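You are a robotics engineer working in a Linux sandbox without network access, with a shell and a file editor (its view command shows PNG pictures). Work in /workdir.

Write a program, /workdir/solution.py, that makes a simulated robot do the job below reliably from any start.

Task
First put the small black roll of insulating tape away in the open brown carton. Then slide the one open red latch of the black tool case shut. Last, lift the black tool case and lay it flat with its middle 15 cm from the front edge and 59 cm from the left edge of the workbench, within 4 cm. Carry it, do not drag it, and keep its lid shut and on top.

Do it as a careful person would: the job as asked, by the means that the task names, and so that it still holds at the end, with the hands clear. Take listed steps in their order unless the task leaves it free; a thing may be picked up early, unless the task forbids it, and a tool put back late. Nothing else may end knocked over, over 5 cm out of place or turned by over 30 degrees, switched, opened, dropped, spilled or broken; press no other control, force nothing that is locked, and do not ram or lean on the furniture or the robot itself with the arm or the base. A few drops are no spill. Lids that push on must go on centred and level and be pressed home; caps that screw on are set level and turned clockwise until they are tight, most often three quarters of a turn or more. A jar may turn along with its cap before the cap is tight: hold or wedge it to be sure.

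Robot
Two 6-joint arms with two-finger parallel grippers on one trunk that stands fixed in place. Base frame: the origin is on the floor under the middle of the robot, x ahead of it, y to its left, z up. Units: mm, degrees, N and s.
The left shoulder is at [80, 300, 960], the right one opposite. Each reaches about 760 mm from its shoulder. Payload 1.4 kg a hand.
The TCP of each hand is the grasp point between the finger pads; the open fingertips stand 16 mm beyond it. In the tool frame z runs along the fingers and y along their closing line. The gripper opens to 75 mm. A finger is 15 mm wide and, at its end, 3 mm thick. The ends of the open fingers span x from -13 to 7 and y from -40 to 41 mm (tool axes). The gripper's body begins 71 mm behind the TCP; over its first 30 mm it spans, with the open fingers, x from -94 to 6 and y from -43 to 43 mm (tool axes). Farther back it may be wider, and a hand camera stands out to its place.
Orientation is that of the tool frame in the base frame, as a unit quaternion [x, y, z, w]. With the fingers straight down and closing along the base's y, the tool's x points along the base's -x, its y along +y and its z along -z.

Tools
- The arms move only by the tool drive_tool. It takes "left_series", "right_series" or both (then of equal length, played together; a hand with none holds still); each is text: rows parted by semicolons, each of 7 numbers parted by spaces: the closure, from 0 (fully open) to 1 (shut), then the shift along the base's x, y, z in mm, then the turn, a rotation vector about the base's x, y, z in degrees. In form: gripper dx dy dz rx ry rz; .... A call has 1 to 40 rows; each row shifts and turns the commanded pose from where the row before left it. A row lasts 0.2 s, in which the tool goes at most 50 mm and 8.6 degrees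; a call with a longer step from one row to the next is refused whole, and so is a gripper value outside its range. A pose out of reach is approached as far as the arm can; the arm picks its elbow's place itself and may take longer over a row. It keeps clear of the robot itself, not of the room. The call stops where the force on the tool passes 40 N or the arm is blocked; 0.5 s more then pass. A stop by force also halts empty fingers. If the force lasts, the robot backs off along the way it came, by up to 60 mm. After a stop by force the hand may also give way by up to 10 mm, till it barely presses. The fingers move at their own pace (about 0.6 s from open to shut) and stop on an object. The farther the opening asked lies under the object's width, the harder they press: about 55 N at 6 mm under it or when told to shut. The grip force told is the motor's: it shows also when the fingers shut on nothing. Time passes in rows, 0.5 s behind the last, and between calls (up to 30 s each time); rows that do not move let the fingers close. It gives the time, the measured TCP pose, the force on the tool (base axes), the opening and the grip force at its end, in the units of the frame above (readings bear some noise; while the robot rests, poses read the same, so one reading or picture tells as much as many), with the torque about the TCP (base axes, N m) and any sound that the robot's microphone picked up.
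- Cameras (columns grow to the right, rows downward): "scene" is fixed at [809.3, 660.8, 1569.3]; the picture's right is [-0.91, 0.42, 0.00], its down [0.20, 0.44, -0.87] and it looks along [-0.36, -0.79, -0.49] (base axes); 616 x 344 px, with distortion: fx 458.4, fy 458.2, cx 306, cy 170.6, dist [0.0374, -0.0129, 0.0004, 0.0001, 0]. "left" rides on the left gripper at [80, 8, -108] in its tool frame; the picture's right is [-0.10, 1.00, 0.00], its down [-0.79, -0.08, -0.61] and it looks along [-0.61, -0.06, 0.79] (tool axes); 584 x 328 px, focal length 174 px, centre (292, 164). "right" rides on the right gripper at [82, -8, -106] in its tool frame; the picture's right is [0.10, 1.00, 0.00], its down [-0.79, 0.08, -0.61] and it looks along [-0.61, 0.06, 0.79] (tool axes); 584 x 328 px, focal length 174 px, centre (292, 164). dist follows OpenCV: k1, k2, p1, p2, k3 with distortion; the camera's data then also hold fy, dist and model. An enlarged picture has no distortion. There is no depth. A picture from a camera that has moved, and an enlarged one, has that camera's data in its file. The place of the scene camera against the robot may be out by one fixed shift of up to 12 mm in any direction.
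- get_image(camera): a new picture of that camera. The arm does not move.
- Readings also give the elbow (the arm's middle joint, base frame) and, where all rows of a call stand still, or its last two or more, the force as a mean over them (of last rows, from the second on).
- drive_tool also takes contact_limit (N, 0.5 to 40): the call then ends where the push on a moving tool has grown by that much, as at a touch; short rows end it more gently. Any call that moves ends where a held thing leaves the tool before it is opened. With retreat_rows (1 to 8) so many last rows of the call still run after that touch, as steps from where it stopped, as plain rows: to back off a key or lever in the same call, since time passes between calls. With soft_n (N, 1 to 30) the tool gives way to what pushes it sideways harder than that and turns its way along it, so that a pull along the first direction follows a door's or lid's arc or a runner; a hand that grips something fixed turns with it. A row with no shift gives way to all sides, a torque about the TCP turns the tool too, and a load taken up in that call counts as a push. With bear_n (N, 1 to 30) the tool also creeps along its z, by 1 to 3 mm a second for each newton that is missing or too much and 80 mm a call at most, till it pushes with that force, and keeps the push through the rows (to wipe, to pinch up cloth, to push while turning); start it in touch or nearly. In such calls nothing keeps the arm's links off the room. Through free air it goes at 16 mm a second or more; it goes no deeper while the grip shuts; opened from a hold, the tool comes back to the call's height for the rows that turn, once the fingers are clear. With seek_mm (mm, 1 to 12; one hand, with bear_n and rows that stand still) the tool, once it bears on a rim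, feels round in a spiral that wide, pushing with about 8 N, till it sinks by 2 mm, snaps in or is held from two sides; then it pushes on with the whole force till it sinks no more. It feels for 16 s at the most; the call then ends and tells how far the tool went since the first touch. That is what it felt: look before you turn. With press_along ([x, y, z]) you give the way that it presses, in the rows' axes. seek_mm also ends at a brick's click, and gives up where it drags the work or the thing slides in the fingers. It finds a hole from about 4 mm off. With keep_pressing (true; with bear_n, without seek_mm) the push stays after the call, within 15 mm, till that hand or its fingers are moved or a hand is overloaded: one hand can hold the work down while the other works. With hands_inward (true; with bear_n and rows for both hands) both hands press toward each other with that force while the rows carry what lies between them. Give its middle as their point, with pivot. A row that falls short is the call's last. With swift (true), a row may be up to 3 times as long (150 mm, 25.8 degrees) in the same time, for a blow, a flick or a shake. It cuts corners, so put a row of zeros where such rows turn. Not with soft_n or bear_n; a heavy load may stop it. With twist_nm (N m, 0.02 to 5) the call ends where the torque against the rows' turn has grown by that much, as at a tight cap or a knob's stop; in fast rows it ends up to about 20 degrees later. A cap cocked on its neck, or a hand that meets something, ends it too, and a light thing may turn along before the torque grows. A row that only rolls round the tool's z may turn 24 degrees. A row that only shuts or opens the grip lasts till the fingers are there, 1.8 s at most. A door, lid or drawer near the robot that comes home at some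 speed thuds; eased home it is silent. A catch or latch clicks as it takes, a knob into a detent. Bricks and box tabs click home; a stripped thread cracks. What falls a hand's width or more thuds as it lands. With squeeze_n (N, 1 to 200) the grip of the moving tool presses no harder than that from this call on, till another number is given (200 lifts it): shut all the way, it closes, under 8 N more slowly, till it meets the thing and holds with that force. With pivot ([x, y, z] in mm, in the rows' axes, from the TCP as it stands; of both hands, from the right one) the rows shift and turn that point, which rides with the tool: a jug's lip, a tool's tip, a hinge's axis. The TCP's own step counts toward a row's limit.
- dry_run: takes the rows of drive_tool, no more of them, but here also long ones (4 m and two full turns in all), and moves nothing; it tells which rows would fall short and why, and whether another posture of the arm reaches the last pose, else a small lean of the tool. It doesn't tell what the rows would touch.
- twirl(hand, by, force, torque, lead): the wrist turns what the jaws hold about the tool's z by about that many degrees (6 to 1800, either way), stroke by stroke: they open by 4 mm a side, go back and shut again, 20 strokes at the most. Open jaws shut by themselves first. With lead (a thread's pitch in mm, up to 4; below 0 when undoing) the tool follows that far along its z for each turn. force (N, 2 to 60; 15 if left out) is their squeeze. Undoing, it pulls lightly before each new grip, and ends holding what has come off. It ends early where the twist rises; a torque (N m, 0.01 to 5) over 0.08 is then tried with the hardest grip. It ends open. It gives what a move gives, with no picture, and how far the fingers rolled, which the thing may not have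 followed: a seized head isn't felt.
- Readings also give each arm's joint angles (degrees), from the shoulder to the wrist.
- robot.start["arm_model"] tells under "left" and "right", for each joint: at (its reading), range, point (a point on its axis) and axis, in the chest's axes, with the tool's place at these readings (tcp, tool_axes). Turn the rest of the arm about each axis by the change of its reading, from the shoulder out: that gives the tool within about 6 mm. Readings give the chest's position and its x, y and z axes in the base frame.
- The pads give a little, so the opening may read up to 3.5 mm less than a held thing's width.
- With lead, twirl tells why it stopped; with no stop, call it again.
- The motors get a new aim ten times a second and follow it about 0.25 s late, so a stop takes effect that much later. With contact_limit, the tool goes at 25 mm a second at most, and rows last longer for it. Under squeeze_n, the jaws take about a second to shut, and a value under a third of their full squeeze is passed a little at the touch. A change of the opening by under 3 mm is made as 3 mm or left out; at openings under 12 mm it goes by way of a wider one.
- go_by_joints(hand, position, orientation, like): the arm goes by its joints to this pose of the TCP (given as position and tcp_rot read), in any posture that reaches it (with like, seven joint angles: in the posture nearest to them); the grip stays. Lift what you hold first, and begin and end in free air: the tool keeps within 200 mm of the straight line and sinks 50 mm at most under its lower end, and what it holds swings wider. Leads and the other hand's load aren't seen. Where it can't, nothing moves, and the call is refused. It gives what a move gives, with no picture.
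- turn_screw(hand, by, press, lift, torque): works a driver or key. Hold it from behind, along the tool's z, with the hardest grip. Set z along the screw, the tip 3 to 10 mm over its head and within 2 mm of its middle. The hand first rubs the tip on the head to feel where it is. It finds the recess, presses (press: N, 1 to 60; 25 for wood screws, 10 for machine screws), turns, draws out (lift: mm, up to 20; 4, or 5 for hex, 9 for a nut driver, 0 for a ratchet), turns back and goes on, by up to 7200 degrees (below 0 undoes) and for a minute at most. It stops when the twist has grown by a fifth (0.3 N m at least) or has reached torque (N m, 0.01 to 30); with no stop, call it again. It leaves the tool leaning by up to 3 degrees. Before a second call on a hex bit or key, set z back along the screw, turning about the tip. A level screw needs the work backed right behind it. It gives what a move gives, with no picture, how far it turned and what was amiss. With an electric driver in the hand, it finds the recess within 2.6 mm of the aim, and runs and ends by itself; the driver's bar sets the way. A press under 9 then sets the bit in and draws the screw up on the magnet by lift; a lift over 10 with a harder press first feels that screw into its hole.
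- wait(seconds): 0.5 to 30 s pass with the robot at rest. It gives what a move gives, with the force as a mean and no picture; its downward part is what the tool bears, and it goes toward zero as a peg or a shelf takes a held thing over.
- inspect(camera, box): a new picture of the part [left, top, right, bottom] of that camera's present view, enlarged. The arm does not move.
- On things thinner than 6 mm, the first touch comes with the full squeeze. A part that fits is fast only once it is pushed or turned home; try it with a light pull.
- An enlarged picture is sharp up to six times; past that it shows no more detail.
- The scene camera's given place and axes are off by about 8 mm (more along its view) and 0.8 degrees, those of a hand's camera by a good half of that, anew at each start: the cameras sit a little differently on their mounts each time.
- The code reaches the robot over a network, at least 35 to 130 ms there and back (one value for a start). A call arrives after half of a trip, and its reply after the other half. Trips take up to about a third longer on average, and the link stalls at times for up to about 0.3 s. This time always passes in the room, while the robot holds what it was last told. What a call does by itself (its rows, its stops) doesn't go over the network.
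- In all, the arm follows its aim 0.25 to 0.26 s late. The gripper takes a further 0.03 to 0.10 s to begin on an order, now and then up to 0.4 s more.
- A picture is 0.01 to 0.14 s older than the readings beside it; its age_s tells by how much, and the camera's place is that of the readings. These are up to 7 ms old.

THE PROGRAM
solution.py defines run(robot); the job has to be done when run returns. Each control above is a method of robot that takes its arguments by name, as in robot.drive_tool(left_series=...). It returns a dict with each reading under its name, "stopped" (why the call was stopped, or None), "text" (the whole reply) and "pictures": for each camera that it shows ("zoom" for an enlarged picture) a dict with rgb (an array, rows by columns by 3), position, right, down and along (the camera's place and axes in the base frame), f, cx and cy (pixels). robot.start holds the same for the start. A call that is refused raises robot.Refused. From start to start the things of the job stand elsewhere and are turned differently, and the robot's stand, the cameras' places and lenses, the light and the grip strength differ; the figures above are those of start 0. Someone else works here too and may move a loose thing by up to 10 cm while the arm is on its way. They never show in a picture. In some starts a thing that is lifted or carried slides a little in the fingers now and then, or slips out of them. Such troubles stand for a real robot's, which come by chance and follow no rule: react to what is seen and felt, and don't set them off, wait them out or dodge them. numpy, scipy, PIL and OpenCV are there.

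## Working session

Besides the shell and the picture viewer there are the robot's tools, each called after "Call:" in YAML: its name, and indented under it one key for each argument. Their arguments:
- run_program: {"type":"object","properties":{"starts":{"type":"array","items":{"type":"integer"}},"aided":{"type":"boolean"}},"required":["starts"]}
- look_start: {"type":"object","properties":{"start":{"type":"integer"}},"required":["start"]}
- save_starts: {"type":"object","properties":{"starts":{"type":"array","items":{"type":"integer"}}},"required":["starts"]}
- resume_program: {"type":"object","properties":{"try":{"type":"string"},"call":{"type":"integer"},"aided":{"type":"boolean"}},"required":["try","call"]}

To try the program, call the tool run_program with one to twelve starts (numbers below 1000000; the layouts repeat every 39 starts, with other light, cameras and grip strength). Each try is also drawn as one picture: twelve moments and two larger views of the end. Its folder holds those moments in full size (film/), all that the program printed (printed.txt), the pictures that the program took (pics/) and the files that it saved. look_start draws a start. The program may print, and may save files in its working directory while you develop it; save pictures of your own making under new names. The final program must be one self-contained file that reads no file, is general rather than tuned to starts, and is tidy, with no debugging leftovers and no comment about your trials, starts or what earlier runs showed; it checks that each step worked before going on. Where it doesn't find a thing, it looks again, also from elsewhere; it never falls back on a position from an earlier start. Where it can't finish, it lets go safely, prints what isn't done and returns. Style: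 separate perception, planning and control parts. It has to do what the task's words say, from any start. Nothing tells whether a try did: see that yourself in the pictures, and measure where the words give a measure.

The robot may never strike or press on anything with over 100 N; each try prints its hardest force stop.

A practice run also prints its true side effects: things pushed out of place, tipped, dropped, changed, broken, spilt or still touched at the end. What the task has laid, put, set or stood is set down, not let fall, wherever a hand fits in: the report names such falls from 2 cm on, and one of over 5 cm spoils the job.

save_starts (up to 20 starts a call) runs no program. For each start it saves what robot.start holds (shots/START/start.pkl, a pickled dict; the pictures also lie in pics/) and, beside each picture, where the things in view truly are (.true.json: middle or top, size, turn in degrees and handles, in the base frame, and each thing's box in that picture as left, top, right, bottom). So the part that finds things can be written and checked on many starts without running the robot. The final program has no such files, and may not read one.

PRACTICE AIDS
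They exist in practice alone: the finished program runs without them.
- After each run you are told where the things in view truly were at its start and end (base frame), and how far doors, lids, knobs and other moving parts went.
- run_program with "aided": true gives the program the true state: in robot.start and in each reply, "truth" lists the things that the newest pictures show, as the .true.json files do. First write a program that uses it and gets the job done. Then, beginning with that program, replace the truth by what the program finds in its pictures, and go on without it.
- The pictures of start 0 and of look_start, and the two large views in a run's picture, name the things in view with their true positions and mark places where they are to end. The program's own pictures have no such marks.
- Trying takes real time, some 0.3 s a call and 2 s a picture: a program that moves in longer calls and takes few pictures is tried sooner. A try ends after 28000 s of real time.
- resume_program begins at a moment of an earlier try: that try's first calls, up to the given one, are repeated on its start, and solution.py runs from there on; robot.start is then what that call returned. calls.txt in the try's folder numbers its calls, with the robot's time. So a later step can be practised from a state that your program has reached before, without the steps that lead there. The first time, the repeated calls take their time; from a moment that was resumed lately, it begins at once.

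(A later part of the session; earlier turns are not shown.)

View /workdir/pics/m0.png

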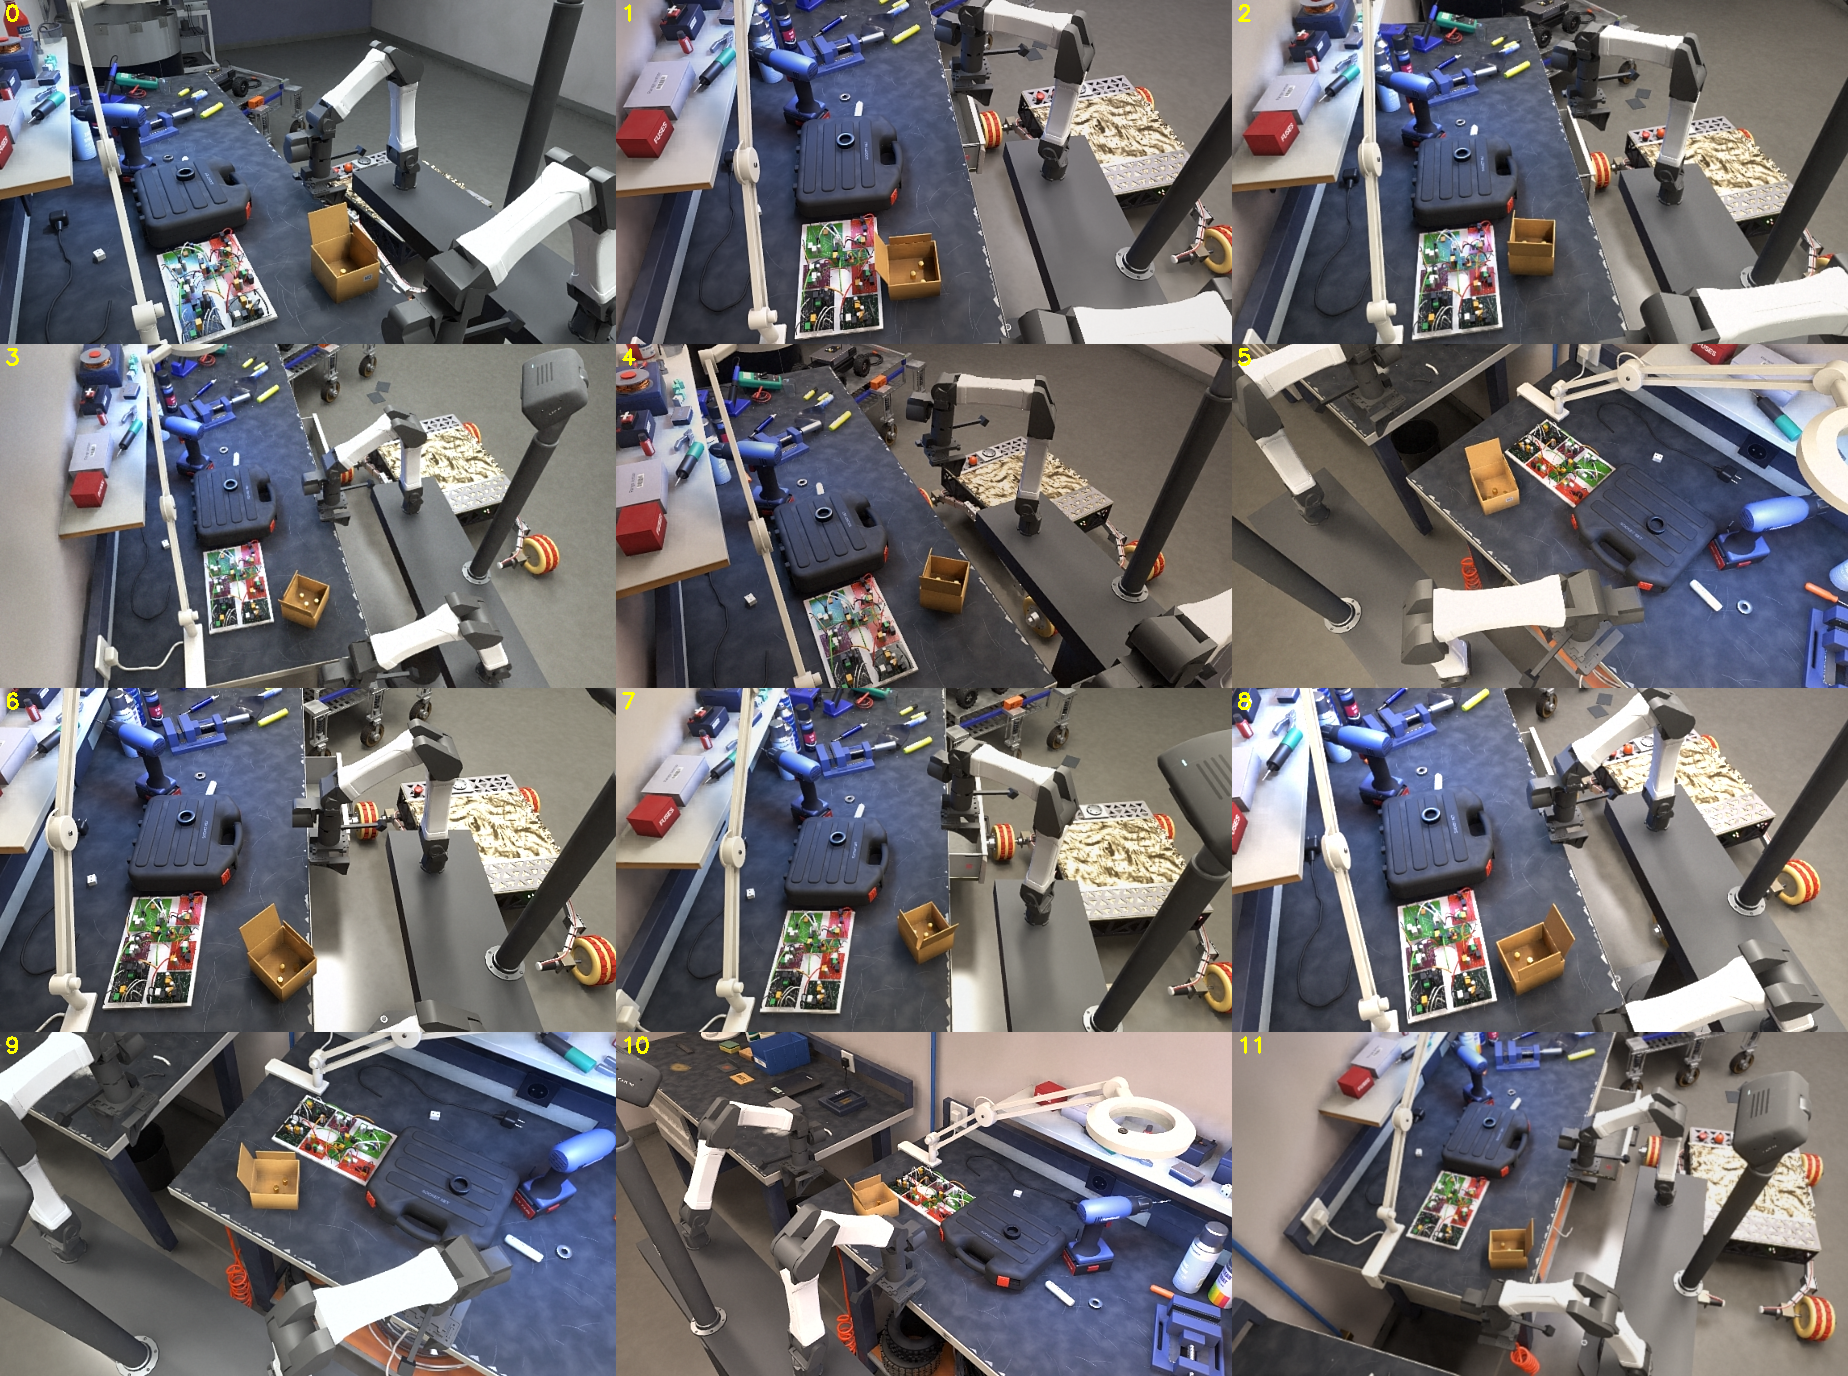

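View /workdir/pics/m2.png

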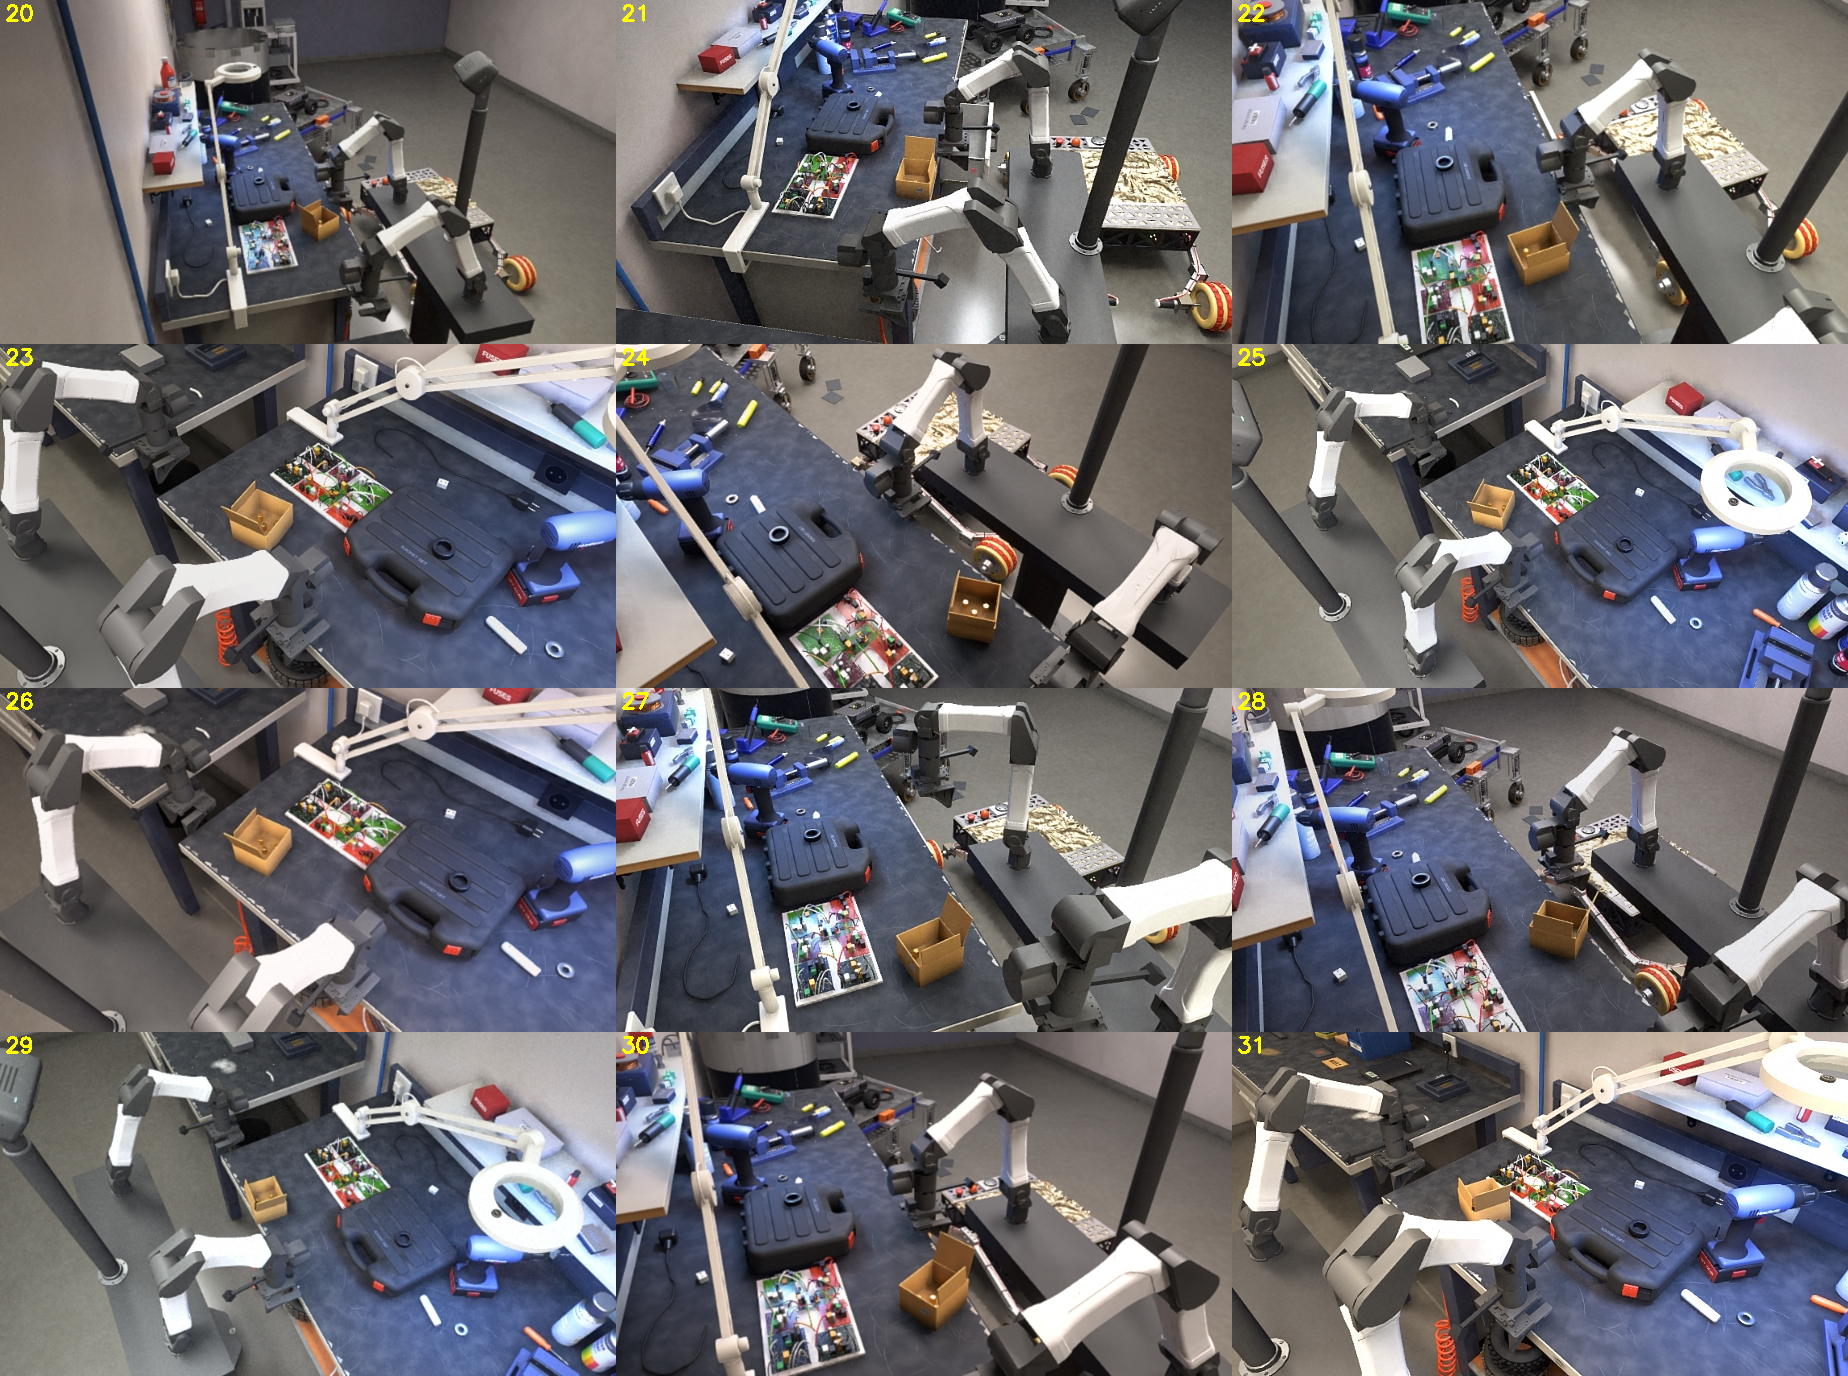

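```bash
cd /workdir; cat > solution.py <<'E'
import numpy as np, pickle
from scipy.spatial.transform import Rotation as R
def show(r):
    print({k:v for k,v in r.items() if k not in('pictures','text','truth') and not k.startswith('left')}, list(r.get('pictures',{})))
def run(robot):
    out={}
    print([a for a in dir(robot) if not a.startswith('_')])
    r=robot.inspect(camera='scene',box=[330,170,530,300]); print(r['text']); out['z1']=r['pictures']
    print({k:(v if k!='rgb' else v.shape) for k,v in r['pictures']['zoom'].items()})
    r=robot.inspect(camera='scene',box=[335,190,435,260]); out['z2']=r['pictures']
    r=robot.inspect(camera='scene',box=[200,120,310,210]); out['z3']=r['pictures']
    r=robot.drive_tool(right_series=';'.join(['0 0 0 40 0 0 0']*7)); print(r['text']); show(r)
    r=robot.drive_tool(right_series=';'.join(['0 0 0 0 0 0 0']*2)); show(r)
    r=robot.drive_tool(right_series=';'.join(['0 40 -15 0 0 0 0']*5)); show(r)
    r=robot.drive_tool(right_series=';'.join(['0 0 0 0 0 0 0']*2)); show(r)
    r=robot.get_image(camera='right'); show(r)
    r=robot.inspect(camera='right',box=[150,30,450,230]); show(r)
    r=robot.dry_run(right_series='0 200 0 0 0 0 0'); print(r)
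E
```

```text
(no output)
```

Call:
run_program:
  starts: [23]
  aided: true

```text
start 23: the program ran to its end; ended at 5 s after 10 calls; force stops 0; side effects: none; picture: runs/004_start23/film.png
truly, at the start (base frame, mm): insulating tape roll middle [670.0, -420.0, 984.0], turned -90.0 degrees; small carton middle [474.0, -69.0, 934.0], turned 106.0 degrees; left case latch middle [561.0, -258.0, 938.0], slid to 26.0 (shut 0.0, open 26.0); tool case middle [663.0, -385.0, 919.0], turned -90.0 degrees; workbench top top [680.0, -660.0, 900.0], turned -90.0 degrees; back carton flap middle [412.0, -87.0, 1001.0], turned to -0.0 degrees (shut -100.0, open 104.0); cable scrap middle [622.0, 471.0, 904.0], turned -50.0 degrees; brass spacer middle [475.0, -71.0, 914.0], turned 126.0 degrees; right case latch middle [548.0, -489.0, 938.0], slid to 0.0 (shut 0.0, open 26.0); brass spacer middle [487.0, -43.0, 914.0], turned 146.0 degrees; side carton flap middle [461.0, -24.0, 986.0], turned to 0.0 degrees (shut -130.0, open 80.0); cable scrap middle [683.0, 490.0, 904.0], turned -90.0 degrees; tool case lid middle [665.0, -385.0, 962.0], turned to -0.0 degrees (shut 0.0, open 175.0); wired control panel middle [696.0, -83.0, 922.0], turned -90.0 degrees; flux pen middle [641.0, -601.0, 910.0], turned 138.0 degrees
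truly, at the end (base frame, mm): insulating tape roll middle [670.0, -420.0, 984.0], turned -90.0 degrees; small carton middle [474.0, -69.0, 934.0], turned 106.0 degrees; left case latch middle [561.0, -258.0, 938.0], slid to 26.0 (shut 0.0, open 26.0); tool case middle [663.0, -385.0, 919.0], turned -90.0 degrees; workbench top top [680.0, -660.0, 900.0], turned -90.0 degrees; back carton flap middle [412.0, -87.0, 1001.0], turned to -0.0 degrees (shut -100.0, open 104.0); cable scrap middle [622.0, 471.0, 904.0], turned -50.0 degrees; right case latch middle [548.0, -489.0, 938.0], slid to 0.0 (shut 0.0, open 26.0); side carton flap middle [461.0, -24.0, 986.0], turned to 0.0 degrees (shut -130.0, open 80.0); cable scrap middle [683.0, 490.0, 904.0], turned -90.0 degrees; tool case lid middle [665.0, -385.0, 962.0], turned to -0.0 degrees (shut 0.0, open 175.0); flux pen middle [641.0, -601.0, 910.0], turned 138.0 degrees
truly, parts that move: left case latch slides from 0 (shut) to 26 (open) mm: 26 at the start, 26 to 26 on the way, 26 at the end; back carton flap turns from -100 (shut) to 104 (open) degrees: -0 at the start, -0 to -0 on the way, -0 at the end; right case latch slides from 0 (shut) to 26 (open) mm: 0 at the start, 0 to 0 on the way, 0 at the end; side carton flap turns from -130 (shut) to 80 (open) degrees: 0 at the start, 0 to 0 on the way, 0 at the end; tool case lid turns from 0 (shut) to 175 (open) degrees: -0 at the start, -0 to -0 on the way, -0 at the end
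nd would fall short': 'row 1 (row 1: joint 4 at its end (1 is at the shoulder); short by 188.0 mm and 0.0 degrees; no clear posture reaches the last pose from here; it does with the tool turned by [21.0, -21.0, 0.0] degrees about the base axes)', 'truth': [{'name': 'insulating tape roll', 'centre': [670.0, -420.0, 984.0], 'size': [48.0, 48.0, 16.0], 'yaw': -90.0, 'tilt': 0, 'foot_top_z': [976.0, 992.0]}, {'name': 'small carton', 'centre': [474.0, -69.0, 934.0], 'size': [100.0, 110.0, 68.0], 'yaw': 106.0, 'tilt': 0, 'foot_top_z': [900.0, 968.0]}, {'name': 'left case latch', 'centre': [561.0, -258.0, 938.0], 'handles': [[558.0, -256.0, 938.0]], 'moves': 'slides', 'axis': [0.5, 0.86, 0.0], 'now': 26.0, 'shut_open': [0.0, 26.0]}, {'name': 'tool case', 'centre': [663.0, -385.0, 919.0], 'size': [300.0, 279.0, 38.0], 'yaw': -90.0, 'tilt': 0, 'foot_top_z': [900.0, 938.0], 'handles': [[534.0, -385.0, 938.0]]}, {'name': 'workbench top', 'top': [680.0, -660.0, 900.0], 'size': [1680.0, 640.0], 'yaw': -90.0}, {'name': 'back carton flap', 'centre': [412.0, -87.0, 1001.0], 'moves': 'turns', 'axis': [-0.28, 0.96, 0.0], 'pivot': [422.0, -84.0, 967.0], 'now': -0.0, 'shut_open': [-100.0, 104.0]}, {'name': 'cable scrap', 'centre': [622.0, 471.0, 904.0], 'size': [62.0, 18.0, 10.0], 'yaw': -50.0, 'tilt': 0, 'foot_top_z': [899.0, 909.0]}, {'name': 'brass spacer', 'centre': [475.0, -71.0, 914.0], 'size': [14.0, 14.0, 20.0], 'yaw': 126.0, 'tilt': 0, 'foot_top_z': [904.0, 924.0]}, {'name': 'right case latch', 'centre': [548.0, -489.0, 938.0], 'handles': [[545.0, -491.0, 938.0]], 'moves': 'slides', 'axis': [0.5, -0.86, 0.0], 'now': 0.0, 'shut_open': [0.0, 26.0]}, {'name': 'side carton flap', 'centre': [461.0, -24.0, 986.0], 'moves': 'turns', 'axis': [0.96, 0.28, 0.0], 'pivot': [460.0, -21.0, 967.0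], 'now': 0.0, 'shut_open': [-130.0, 80.0]}, {'name': 'brass spacer', 'centre': [487.0, -43.0, 914.0], 'size': [14.0, 14.0, 20.0], 'yaw': 146.0, 'tilt': 0, 'foot_top_z': [904.0, 924.0]}, {'name': 'cable scrap', 'centre': [683.0, 490.0, 904.0], 'size': [62.0, 18.0, 10.0], 'yaw': -90.0, 'tilt': 0, 'foot_top_z': [899.0, 909.0]}, {'name': 'tool case lid', 'centre': [665.0, -385.0, 962.0], 'handles': [[534.0, -385.0, 944.0]], 'moves': 'turns', 'axis': [0.0, 1.0, 0.0], 'pivot': [798.0, -385.0, 938.0], 'now': -0.0, 'shut_open': [0.0, 175.0]}, {'name': 'flux pen', 'centre': [641.0, -601.0, 910.0], 'size': [21.0, 24.0, 77.0], 'yaw': 138.0, 'tilt': 90, 'foot_top_z': [900.0, 921.0]}], 'pictures': {}}
```

```bash
cd /workdir/runs/004_start23; ls . pics; cut -c1-900 printed.txt | head -60; cat calls.txt | cut -c1-200
```

```text
.:
calls.txt
film
film.png
pics
printed.txt
solution.py

pics:
000_left.json
000_left.png
000_right.json
000_right.png
000_scene.json
000_scene.png
001_zoom.json
001_zoom.png
002_zoom.json
002_zoom.png
003_zoom.json
003_zoom.png
008_right.json
008_right.png
009_zoom.json
009_zoom.png
['Refused', 'start']
2.67 times; it has an f, cx and cy of its own
{'position': array([  77.7, -630.5, 1755.2]), 'right': array([ 0.7104, -0.7038,  0.    ]), 'down': array([-0.5376, -0.5426, -0.6454]), 'along': array([ 0.4543,  0.4585, -0.7638]), 'f': 1225.0, 'cx': -21.0, 'cy': 1.6, 'age_s': 0.063, 'rgb': (346, 616, 3)}
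clock: 1.8
left_position: [397.4, 303.1, 884.6]
left_tcp_rot: [0.0, 1.0, 0.003, 0.002]
left_ft_force: [0.2, -0.3, -0.5]
left_wrist_torque: [0.05, 0.02, -0.02]
left_gripper_width: 75.0
left_grasp_force: 0.1
left_joint angles: [-0.3, 26.7, 0.0, 93.3, 59.7, 90.4, -0.3]
left_elbow: [198.8, 301.1, 1196.0]
right_position: [301.8, -299.4, 1031.9]
right_tcp_rot: [-0.005, 1.0, -0.003, -0.003]
right_ft_force: [-3.5, -0.8, -2.5]
right_wrist_torque: [-0.02, -0.05, 0.03]
right_gripper_width: 75.0
right_grasp_force: 0.1
right_joint angles: [0.4, 4.2, 0.0, 88.3, 87.7, 90.3, -0.2]
right_elbow: [98.8, -299.9, 1222.9]
right hand out of reach, approached as far as the arm can: row 4 (row 4: joint 4 at its end (1 is at the shoulder); short by 12.0 mm and 0.0 degrees)
right joints allow a turn about the tool's z of: [110.0, -110.0]
chest position: [0.1, -0.1, 959.9]
chest axes: [[1.0, 0.0, 0.0], [0.0, 1.0, 0.0], [0.0, 0.0, 1.0]]
{'stopped': None, 'clock': 1.8, 'right_position': [301.8, -299.4, 1031.9], 'right_tcp_rot': [-0.005, 1.0, -0.003, -0.003], 'right_ft_force': [-3.5, -0.8, -2.5], 'right_wrist_torque': [-0.02, -0.05, 0.03], 'right_gripper_width': 75.0, 'right_grasp_force': 0.1, 'right_joint angles': [0.4, 4.2, 0.0, 88.3, 87.7, 90.3, -0.2], 'right_elbow': [98.8, -299.9, 1222.9], 'right hand out of reach, approached as far as the arm can': 'row 4 (row 4: joint 4 at its end (1 is at the shoulder); short by 12.0 mm and 0.0 degrees)', "right joints allow a turn about the tool's z of": [110.0, -110.0], 'chest position': [0.1, -0.1, 959.9], 'chest axes': [[1.0, 0.0, 0.0], [0.0, 1.0, 0.0], [0.0, 0.0, 1.0]]} []
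{'stopped': None, 'clock': 2.8, 'right_position': [301.9, -299.4, 1032.0], 'right_tcp_rot': [-0.005, 1.0, -0.003, -0.002], 'right_ft_force': [-3.7, -0.8, -2.0], 'right_mean force': [-3.24, -0.61, -2.12], 'right_wrist_torque': [0.02, -0.03, 0.07], 'right_gripper_width': 75.0, 'right_grasp_force': 0.0, 'right_joint angles': [0.4, 4.2, 0.0, 88.3, 87.7, 90.3, -0.2], 'right_elbow': [98.8, -299.9, 1222.9], "right joints allow a turn about the tool's z of": [110.0, -110.0], 'chest position': [0.1, -0.1, 959.9], 'chest axes': [[1.0, 0.0, 0.0], [0.0, 1.0, 0.0], [0.0, 0.0, 1.0]]} []
{'stopped': None, 'clock': 3.6, 'right_position': [320.6, -305.6, 1030.4], 'right_tcp_rot': [-0.005, 1.0, -0.003, -0.004], 'right_ft_force': [-6.2, 0.8, -3.5], 'right_wrist_torque': [-0.01, -0.01, -0.04], 'right_gripper_width': 75.0, 'right_grasp_force': 0.0, 'right_joint angles': [-0.8, 8.4, 0.0, 84.1, 87.9, 90.3, -1.3], 'right_elbow': [119.1, -301.1, 1221.0], 'right hand out of reach, approached as far as the arm can': 'row 1 (row 1: joint 4 at its end (1 is at the shoulder); short by 22.0 mm and 0.0 degrees)', "right joints allow a turn about the tool's z of": [120.0, -120.0], 'chest position': [0.1, -0.1, 959.9], 'chest axes': [[1.0, 0.0, 0.0], [0.0, 1.0, 0.0], [0.0, 0.0, 1.0]]} []
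{'stopped': None, 'clock': 4.7, 'right_position': [320.6, -305.6, 1030.4], 'right_tcp_rot': [-0.005, 1.0, -0.003, -0.004], 'right_ft_force': [-3.0, 0.4, -1.6], 'right_mean force': [-3.42, 1.01, -2.47], 'right_wrist_torque': [-0.03, -0.02, -0.05], 'right_gripper_width': 75.0, 'right_grasp_force': 0.1, 'right_joint angles': [-0.8, 8.4, 0.0, 84.1, 87.9, 90.3, -1.3], 'right_elbow': [119.1, -301.1, 1221.0], "right joints allow a turn about the tool's z of": [120.0, -120.0], 'chest position': [0.1, -0.1, 959.9], 'chest axes': [[1.0, 0.0, 0.0], [0.0, 1.0, 0.0], [0.0, 0.0, 1.0]]} []
{'stopped': None, 'taken': ''} ['right']
{'stopped': None, '1.64 times; it has an f, cx and cy of its own': ''} ['zoom']
{'stopped': None, 'text': 'right hand would fall short: row 1 (row 1: joint 4 at its end (1 is at the shoulder); short by 188.0 mm and 0.0 degrees; no clear posture reaches the last pose from here; it does with the tool turned by [21.0, -21.0, 0.0] degrees about the base axes)', 'right hand would fall short': 'row 1 (row 1: joint 4 at its end (1 is at the shoulder); short by 188.0 mm and 0.0 degrees; no clear posture reaches the last pose from here; it does with the tool turned by [21.0, -21.0, 0.0] degrees about the base axes)', 'truth': [{'name': 'insulating tape roll', 'centre': [670.0, -420.0, 984.0], 'size': [48.0, 48.0, 16.0], 'yaw': -90.0, 'tilt': 0, 'foot_top_z': [976.0, 992.0]}, {'name': 'small carton', 'centre': [474.0, -69.0, 934.0], 'size': [100.0, 110.0, 68.0], 'yaw': 106.0, 'tilt': 0, 'foot_top_z': [900.0, 968.0]}, {'name': 'left case latch', 'centre': [561.0, -258.0, 938.0
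1 0.1 s inspect
2 0.2 s inspect
3 0.3 s inspect
4 1.8 s drive_tool
5 2.8 s drive_tool
6 3.6 s drive_tool
7 4.7 s drive_tool
8 4.8 s get_image
9 4.9 s inspect
10 5.0 s dry_run
```

View /workdir/runs/004_start23/pics/001_zoom.png

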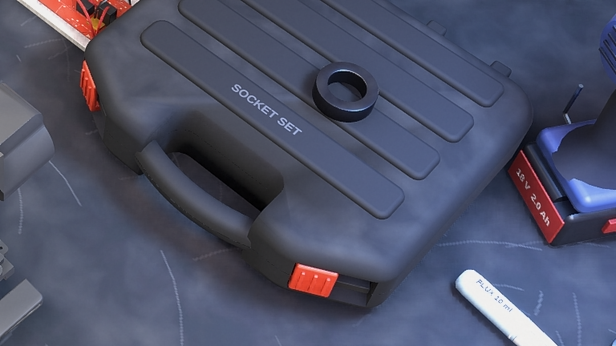

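View /workdir/runs/004_start23/pics/002_zoom.png

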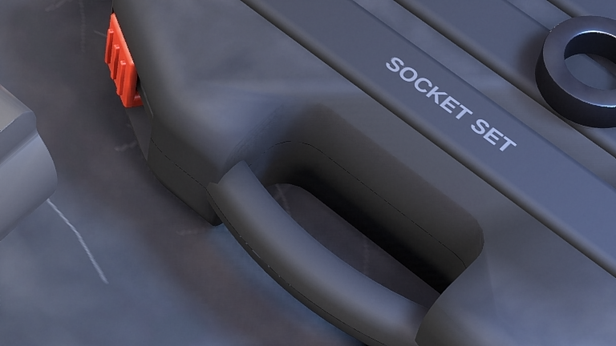

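View /workdir/runs/004_start23/pics/003_zoom.png

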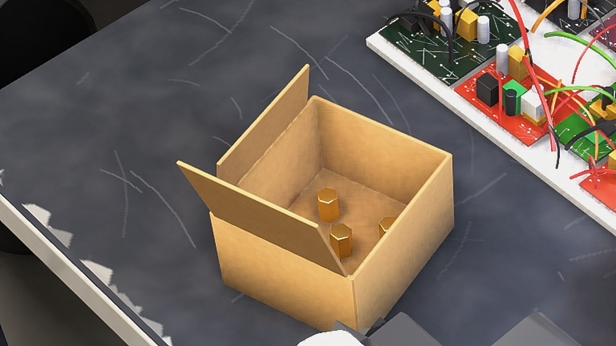

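View /workdir/runs/004_start23/pics/008_right.png

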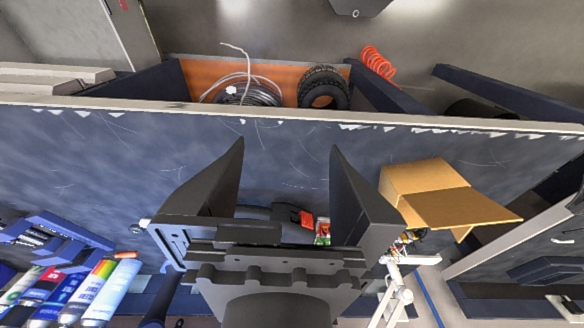

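```bash
mkdir -p /workdir/dev; cd /workdir/dev; cat > kin.py <<'E'
import numpy as np
from scipy.spatial.transform import Rotation as R
def rot(axis, deg):
    a=np.asarray(axis,float); a=a/np.linalg.norm(a); t=np.radians(deg)
    K=np.array([[0,-a[2],a[1]],[a[2],0,-a[0]],[-a[1],a[0],0]])
    return np.eye(3)+np.sin(t)*K+(1-np.cos(t))*K@K
class Kin:
    def __init__(s,start,hand):
        m=start['arm_model'][hand]; A=np.array(start['chest axes']).T; c=np.array(start['chest position'])
        s.idx=[i for i,a in enumerate(m['axis']) if np.linalg.norm(a)>0.5]
        s.at=np.array(m['at'])[s.idx]; s.range=np.array(m['range'])[s.idx]
        s.pt=np.array(m['point'])[s.idx]@A.T+c; s.ax=np.array(m['axis'])[s.idx]@A.T
        s.tcp=A@np.array(m['tcp'])+c; s.R=R.from_matrix(A@np.array(m['tool_axes']).T).as_matrix()
    def fk(s,q,full=False):
        M=np.eye(3); t=np.zeros(3); P=[];X=[]
        for p,a,d in zip(s.pt,s.ax,q-s.at):
            P.append(M@p+t); X.append(M@a)
            r=rot(a,d); t=M@(p-r@p)+t; M=M@r
        if full: return M@s.tcp+t,M@s.R,np.array(P),np.array(X)
        return M@s.tcp+t,M@s.R
    def ik(s,p,Rm,q0=None,margin=0):
        q=np.array([0,40,80,30,90,0.]) if q0 is None else np.array(q0,float)
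        for i in range(60):
            t,M,P,X=s.fk(q,True)
            e=np.r_[p-t,200*R.from_matrix(Rm@M.T).as_rotvec()]
            if np.linalg.norm(e)<0.05: break
            J=np.vstack([np.cross(X,t-P).T,200*X.T])
            dq=np.degrees(np.linalg.solve(J.T@J+25*np.eye(6),J.T@e))
            dq*=min(1,20/np.abs(dq).max())
            q=np.clip(q+dq,s.range[:,0]+margin,s.range[:,1]-margin)
        return q,np.linalg.norm(e)
DOWN=np.diag([-1.,1,-1])
def ori(az,tilt,roll=0):
    return rot([0,0,1],az)@rot([0,1,0],-tilt)@DOWN@rot([0,0,1],roll)
E
cat > t1.py <<'E'
from kin import *
import pickle,json
st=pickle.load(open('../shots/0/start.pkl','rb'))
K=Kin(st,'right');KL=Kin(st,'left')
def mint(K,p,roll=0,daz=0):
    b=K.pt[0]; az=np.degrees(np.arctan2(p[1]-b[1],p[0]-b[0]))+daz
    ok=[t for t in range(-20,111,2) if K.ik(np.array(p,float),ori(az,t,roll))[1]<1]
    return (round(az),ok[0],ok[-1],K.ik(np.array(p,float),ori(az,ok[0],roll))[0].round()) if ok else None
for n,p in [('tape',(620,-420,989)),('tape',(670,-420,989)),('tape',(720,-370,989)),('tape',(720,-420,989)),('tape',(720,-420,1020)),('latch',(611,-208,938)),('handle',(584,-335,938)),('handle',(484,-435,938)),('handle end',(321,-440,938)),('handle end',(321,-440,980)),('cart',(520,48,930)),('cart',(499,78,930)),('cart',(520,48,1060)),('cart',(440,-40,930)),('cart',(366,-192,930))]:
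    print(n,p,mint(K,p), mint(KL,p) if n=='cart' else '')
for s in range(39):
    T={}
    L=[]
    for c in ['scene','left','right']:
        for t in json.load(open(f'../shots/{s}/pics/000_{c}.true.json'))['things']:
            T.setdefault(t['name'],t)
            if t['name']=='brass spacer': L.append(tuple(t['centre']))
    c=T['small carton']; M=rot([0,0,1],-c['yaw'])
    f=lambda p:(M@(np.array(p)-c['centre'])).round().tolist()
    if s<8: print(s,[f(p) for p in set(L)],[(f(T[n]['centre']),f(T[n]['pivot'])) for n in('back carton flap','side carton flap')])
E
python3 t1.py; python3 -c "import numba" ; python3 -c "import matplotlib"; python3 -c "import mujoco"; which gcc g++
```

```text
tape (620, -420, 989) (-12, 36, 108, array([-12.,  54.,  29.,  62.,  90.,  -0.])) 
tape (670, -420, 989) (-11, 46, 110, array([-11.,  57.,  27.,  50.,  90.,  -0.])) 
tape (720, -370, 989) (-6, 56, 110, array([-6., 58., 32., 34., 90., -0.])) 
tape (720, -420, 989) (-10, 56, 110, array([-10.,  67.,  14.,  43.,  90.,  -0.])) 
tape (720, -420, 1020) (-10, 60, 110, array([-10.,  59.,  26.,  35.,  90.,  -0.])) 
latch (611, -208, 938) (9, 28, 100, array([ 9., 57., 31., 64., 90., -0.])) 
handle (584, -335, 938) (-4, 20, 98, array([-4., 59., 26., 75., 90., -0.])) 
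handle (484, -435, 938) (-18, 4, 92, array([-18.,  51.,  40.,  85.,  90.,  -0.])) 
handle end (321, -440, 938) (-28, -18, 78, array([-28.,  32.,  78.,  87.,  90.,  -0.])) 
handle end (321, -440, 980) (-28, -10, 86, array([-28.,  24.,  77.,  88.,  90.,  -0.])) 
cart (520, 48, 930) (37, 30, 102, array([37., 63., 21., 65., 90., -0.])) (-29, 18, 98, array([29., 66., 14., 82., 90.,  0.]))
cart (499, 78, 930) (41, 30, 102, array([41., 67., 14., 69., 90., -0.])) (-27, 12, 94, array([27., 58., 29., 81., 90.,  0.]))
cart (520, 48, 1060) (37, 46, 110, array([37., 46., 31., 57., 90., -0.])) (-29, 36, 110, array([29., 44., 29., 71., 90.,  0.]))
cart (440, -40, 930) (34, 6, 92, array([34., 54., 36., 84., 90., -0.])) (-42, 16, 96, array([42., 59., 28., 78., 90.,  0.]))
cart (366, -192, 930) (19, -16, 82, array([19., 38., 71., 88., 90., -0.])) (-58, 30, 102, array([58., 67., 14., 69., 90.,  0.]))
0 [[-2.0, 0.0, -20.0]] [([0.0, 64.0, 67.0], [-0.0, 54.0, 33.0]), ([47.0, -1.0, 52.0], [49.0, 0.0, 33.0])]
1 [[-2.0, -0.0, -20.0], [21.0, -20.0, -20.0]] [([-0.0, 64.0, 67.0], [0.0, 54.0, 33.0]), ([47.0, -0.0, 52.0], [49.0, -0.0, 33.0])]
2 [] [([-0.0, 64.0, 67.0], [-0.0, 54.0, 33.0]), ([47.0, 1.0, 52.0], [49.0, 0.0, 33.0])]
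3 [[21.0, -19.0, -20.0], [-2.0, -0.0, -20.0], [-25.0, -20.0, -20.0]] [([-0.0, 65.0, 67.0], [0.0, 54.0, 33.0]), ([47.0, -0.0, 52.0], [50.0, 1.0, 33.0])]
4 [] [([0.0, 65.0, 67.0], [-0.0, 54.0, 33.0]), ([47.0, -0.0, 52.0], [49.0, 0.0, 33.0])]
5 [[-2.0, 0.0, -20.0]] [([-0.0, 64.0, 67.0], [0.0, 54.0, 33.0]), ([47.0, 0.0, 52.0], [49.0, 0.0, 33.0])]
6 [[-25.0, -20.0, -20.0], [-1.0, -0.0, -20.0], [21.0, -20.0, -20.0]] [([0.0, 64.0, 67.0], [0.0, 54.0, 33.0]), ([47.0, -0.0, 52.0], [50.0, -0.0, 33.0])]
7 [[-25.0, -20.0, -20.0], [-2.0, 0.0, -20.0]] [([0.0, 64.0, 67.0], [0.0, 54.0, 33.0]), ([46.0, -0.0, 52.0], [50.0, 0.0, 33.0])]Traceback (most recent call last):
  File "<string>", line 1, in <module>
    import numba
ModuleNotFoundError: No module named 'numba'
Traceback (most recent call last):
  File "<string>", line 1, in <module>
    import matplotlib
ModuleNotFoundError: No module named 'matplotlib'
which: no gcc in (/usr/local/sbin:/usr/local/bin:/usr/sbin:/usr/bin:/sbin:/bin)
which: no g++ in (/usr/local/sbin:/usr/local/bin:/usr/sbin:/usr/bin:/sbin:/bin)
```

```bash
cd /workdir/dev; cat > base.py <<'E'
import pickle, cv2, time
def project(cam,P):
    P=np.atleast_2d(np.asarray(P,float))-cam['position']
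    x,y,z=P@cam['right'],P@cam['down'],P@cam['along']
    x,y=x/z,y/z
    if 'dist' in cam:
        k1,k2,p1,p2,k3=cam['dist']; r2=x*x+y*y; g=1+k1*r2+k2*r2**2+k3*r2**3
        x,y=x*g+2*p1*x*y+p2*(r2+2*x*x),y*g+p1*(r2+2*y*y)+2*p2*x*y
    return np.c_[cam['cx']+cam['f']*x,cam['cy']+cam.get('fy',cam['f'])*y]
class Dev:
    def __init__(s,robot,hand='right'):
        s.robot=robot; s.hand=hand; s.r=robot.start; s.g=0.; s.log=[]
        s.scene=robot.start['pictures'].get('scene')
        s.truth={}
        s.upd(robot.start)
    def upd(s,r):
        for t in r.get('truth',[]): s.truth[t['name']]=t
        if s.hand+'_position' in r: s.r=r
        s.log.append(r)
        return r
    @property
    def p(s): return np.array(s.r[s.hand+'_position'],float)
    @property
    def R(s): return R.from_quat(s.r[s.hand+'_tcp_rot']).as_matrix()
    def show(s,tag=''):
        r=s.r;h=s.hand; z=s.R[:,2]
        print(len(s.log)-1,tag,'p',s.p,'tilt %.1f az %.1f'%(np.degrees(np.arccos(-z[2])),np.degrees(np.arctan2(z[1],z[0]))),'F',r[h+'_ft_force'],'T',r[h+'_wrist_torque'],'w',r[h+'_gripper_width'],r[h+'_grasp_force'],'q',r[h+'_joint angles'],r['stopped'] or '',[ (k,v) for k,v in r.items() if 'reach' in k or 'sound' in k or 'hear' in k])
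    def step(s,d=(0,0,0),rv=(0,0,0),n=None,g=None,tag='',speed=35,**kw):
        d=np.array(d,float); rv=np.array(rv,float)
        if g is not None: s.g=g
        n=n or int(max(1,np.ceil(np.linalg.norm(d)/speed),np.ceil(np.linalg.norm(rv)/8)))
        row=' '.join('%.3f'%v for v in [s.g,*(d/n),*(rv/n)])
        s.upd(s.robot.drive_tool(**{s.hand+'_series':';'.join([row]*n)},**kw)); s.show(tag)
    def to(s,p,Rm=None,fix=0,**kw):
        for i in range(fix+1):
            rv=np.zeros(3) if Rm is None else np.degrees(R.from_matrix(Rm@s.R.T).as_rotvec())
            s.step(np.array(p)-s.p,rv,**kw)
    def pic(s,c=None): return s.upd(s.robot.get_image(camera=c or s.hand))['pictures'][c or s.hand]
    def zoom(s,c,box): return s.upd(s.robot.inspect(camera=c,box=[int(b) for b in box]))['pictures']['zoom']
    def szoom(s,P,half=150):
        if s.scene is None: s.scene=s.pic('scene')
        u,v=project(s.scene,P)[0]; h=half*s.scene['f']/((np.array(P)-s.scene['position'])@s.scene['along'])
        return s.zoom('scene',[max(0,u-h*1.79),max(0,v-h),min(616,u+h*1.79),min(344,v+h)])
    def save(s): pickle.dump(s.log,open('log.pkl','wb'))
E
cat > mk.sh <<'E'
#!/bin/bash
cat /workdir/dev/kin.py /workdir/dev/base.py - > /workdir/solution.py
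E
chmod +x mk.sh; ./mk.sh <<'E'
def run(robot):
    d=Dev(robot)
    d.to([305,-300,1020],ori(0,0))
    d.to([450,-300,1100],ori(0,55),fix=2)
    d.szoom(d.p+[-90,0,40],130)
    d.pic(); d.zoom('right',[150,100,450,270])
    d.step([0,0,0],g=1,n=4)
    d.szoom(d.p+[-60,0,20],80)
    d.pic()
    d.step([0,0,0],g=0,n=4)
    d.to([450,-300,1100],ori(0,55,90),fix=1)
    d.szoom(d.p+[-90,0,40],130)
    d.pic()
    d.to([450,-300,1100],ori(0,55,0),fix=1)
    d.to([450,-300,1100],ori(0,55,-90),fix=1)
    d.szoom(d.p+[-90,0,40],130)
    d.pic()
    for i in range(4): d.step([2,0,0])
    for i in range(4): d.step([-2,0,0])
    for i in range(4): d.step([0,0,2])
    for i in range(4): d.step([0,0,-2])
    for i in range(4): d.step([0,2,0])
    for i in range(4): d.step([0,-2,0])
    d.save()
E
```

```text
(no output)
```

Call:
run_program:
  starts: [36]
  aided: true

```text
start 36: the program ran to its end; ended at 39 s after 45 calls; force stops 0; side effects: none; picture: runs/005_start36/film.png
truly, at the start (base frame, mm): insulating tape roll middle [670.0, -420.0, 984.0], turned -90.0 degrees; small carton middle [512.0, -78.0, 934.0], turned 126.0 degrees; left case latch middle [561.0, -258.0, 938.0], slid to 26.0 (shut 0.0, open 26.0); tool case middle [663.0, -385.0, 919.0], turned -90.0 degrees; workbench top top [680.0, -660.0, 900.0], turned -90.0 degrees; back carton flap middle [459.0, -115.0, 1001.0], turned to -0.0 degrees (shut -100.0, open 104.0); cable scrap middle [622.0, 471.0, 904.0], turned -50.0 degrees; right case latch middle [548.0, -489.0, 938.0], slid to 0.0 (shut 0.0, open 26.0); side carton flap middle [485.0, -40.0, 986.0], turned to 0.0 degrees (shut -130.0, open 80.0); cable scrap middle [683.0, 490.0, 904.0], turned -90.0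 degrees; tool case lid middle [665.0, -385.0, 962.0], turned to -0.0 degrees (shut 0.0, open 175.0); wired control panel middle [696.0, -83.0, 922.0], turned -90.0 degrees; flux pen middle [641.0, -601.0, 910.0], turned 138.0 degrees
truly, at the end (base frame, mm): insulating tape roll middle [670.0, -420.0, 984.0], turned -90.0 degrees; small carton middle [512.0, -78.0, 934.0], turned 126.0 degrees; left case latch middle [561.0, -258.0, 938.0], slid to 26.0 (shut 0.0, open 26.0); tool case middle [663.0, -385.0, 919.0], turned -90.0 degrees; back carton flap middle [459.0, -115.0, 1001.0], turned to -0.0 degrees (shut -100.0, open 104.0); right case latch middle [548.0, -489.0, 938.0], slid to 0.0 (shut 0.0, open 26.0); tool case lid middle [665.0, -385.0, 962.0], turned to -0.0 degrees (shut 0.0, open 175.0); cable scrap middle [622.0, 471.0, 904.0], turned -50.0 degrees; side carton flap middle [485.0, -40.0, 986.0], turned to 0.0 degrees (shut -130.0, open 80.0); cable scrap middle [683.0, 490.0, 904.0], turned -90.0 degrees; wired control panel middle [696.0, -83.0, 922.0], turned -90.0 degrees; lamp lower arm middle [830.0, -117.0, 1137.0], turned to -0.0 degrees (shut -3.0, open 45.0); flux pen cap middle [636.0, -633.0, 910.0], turned 99.0 degrees
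truly, parts that move: left case latch slides from 0 (shut) to 26 (open) mm: 26 at the start, 26 to 26 on the way, 26 at the end; back carton flap turns from -100 (shut) to 104 (open) degrees: -0 at the start, -0 to -0 on the way, -0 at the end; right case latch slides from 0 (shut) to 26 (open) mm: 0 at the start, 0 to 0 on the way, 0 at the end; side carton flap turns from -130 (shut) to 80 (open) degrees: 0 at the start, 0 to 0 on the way, 0 at the end; tool case lid turns from 0 (shut) to 175 (open) degrees: -0 at the start, -0 to -0 on the way, -0 at the end; lamp lower arm turns from -3 (shut) to 45 (open) degrees: -0 at the start, -0 to -0 on the way, -0 at the end; lamp upper arm turns from -30 (shut) to 50 (open) degrees: -0 at the start, -0 to -0 on the way, -0 at the end
101. ] tilt 55.3 az 0.3 F [2.1, 0.5, 1.0] T [0.07, 0.01, -0.01] w 74.5 0.0 q [9.8, -16.2, 0.0, 114.4, 26.9, 97.8, -84.7]  []
30  p [ 451.  -299.6 1101. ] tilt 55.3 az 0.3 F [-0.2, -0.7, -0.7] T [0.0, -0.04, 0.01] w 74.5 0.1 q [9.8, -16.2, 0.0, 114.4, 27.0, 97.8, -84.7]  []
31  p [ 450.4 -299.8 1100.1] tilt 55.0 az 0.4 F [0.1, -0.3, -2.3] T [0.04, -0.04, 0.02] w 74.5 0.0 q [9.8, -16.2, 0.0, 114.4, 27.2, 97.8, -84.7]  []
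32  p [ 450.1 -299.3 1100.9] tilt 54.9 az 0.3 F [-0.3, 0.1, -2.3] T [0.06, -0.09, 0.01] w 74.5 0.1 q [9.8, -16.2, 0.0, 114.1, 27.6, 97.8, -84.7]  []
33  p [ 449.8 -299.4 1103.8] tilt 54.9 az 0.2 F [0.4, -0.7, -2.6] T [0.04, -0.05, -0.02] w 74.5 0.0 q [9.8, -16.2, 0.0, 113.5, 28.2, 97.8, -84.7]  []
34  p [ 449.8 -299.4 1103.8] tilt 54.9 az 0.2 F [0.7, -1.0, -0.1] T [0.01, -0.03, -0.01] w 74.5 0.1 q [9.8, -16.2, 0.0, 113.5, 28.2, 97.8, -84.7]  []
35  p [ 449.8 -299.4 1103.8] tilt 55.1 az 0.3 F [1.7, -0.3, 2.5] T [0.05, 0.02, -0.04] w 74.5 0.0 q [9.8, -16.2, 0.0, 113.5, 28.2, 97.8, -84.7]  []
36  p [ 449.5 -299.4 1102.8] tilt 54.9 az 0.2 F [4.4, -0.3, 4.1] T [-0.01, 0.1, 0.05] w 74.5 0.0 q [9.8, -16.3, 0.0, 113.7, 28.1, 97.8, -84.7]  []
37  p [ 449.4 -299.6 1100.6] tilt 54.7 az 0.3 F [2.7, 0.8, 1.2] T [-0.01, 0.03, -0.01] w 74.5 0.0 q [9.8, -16.3, 0.0, 114.1, 27.8, 97.8, -84.7]  []
38  p [ 449.3 -297.4 1100.6] tilt 54.8 az 0.5 F [2.2, -0.1, 1.8] T [0.01, 0.09, 0.04] w 74.5 0.1 q [10.1, -16.3, 0.0, 114.1, 27.8, 97.9, -84.7]  []
39  p [ 449.2 -295.7 1099.9] tilt 54.8 az 0.6 F [2.8, -1.0, 2.1] T [-0.03, 0.05, 0.02] w 74.5 0.1 q [10.6, -16.3, 0.0, 114.3, 27.6, 98.2, -84.6]  []
40  p [ 448.9 -293.6 1100. ] tilt 54.8 az 0.6 F [2.3, -1.3, 2.2] T [0.02, 0.06, 0.08] w 74.5 0.1 q [11.0, -16.3, 0.0, 114.3, 27.6, 98.5, -84.4]  []
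41  p [ 449.1 -291.6 1100.4] tilt 55.0 az 0.6 F [2.1, -1.0, 0.7] T [0.01, 0.04, 0.08] w 74.5 0.0 q [11.5, -16.3, 0.0, 114.3, 27.5, 98.9, -84.2]  []
42  p [ 449.1 -292.7 1100.4] tilt 55.0 az 0.4 F [1.1, 0.7, 0.9] T [0.01, 0.06, 0.04] w 74.5 0.0 q [11.3, -16.3, 0.0, 114.3, 27.5, 98.9, -84.3]  []
43  p [ 449.3 -295.  1100.3] tilt 55.0 az 0.1 F [1.5, 0.9, 1.6] T [-0.02, 0.05, -0.01] w 74.5 0.0 q [10.9, -16.3, 0.0, 114.3, 27.5, 98.8, -84.3]  []
44  p [ 449.2 -297.  1100.1] tilt 54.9 az -0.1 F [2.1, 1.2, 2.9] T [-0.01, 0.08, -0.07] w 74.5 0.1 q [10.6, -16.3, 0.0, 114.3, 27.5, 98.7, -84.3]  []
45  p [ 449.5 -299.3 1100.1] tilt 54.9 az 0.0 F [3.0, 3.0, 2.9] T [0.01, 0.1, -0.1] w 74.5 0.1 q [10.0, -16.3, 0.0, 114.4, 27.4, 98.1, -84.6]  []
```

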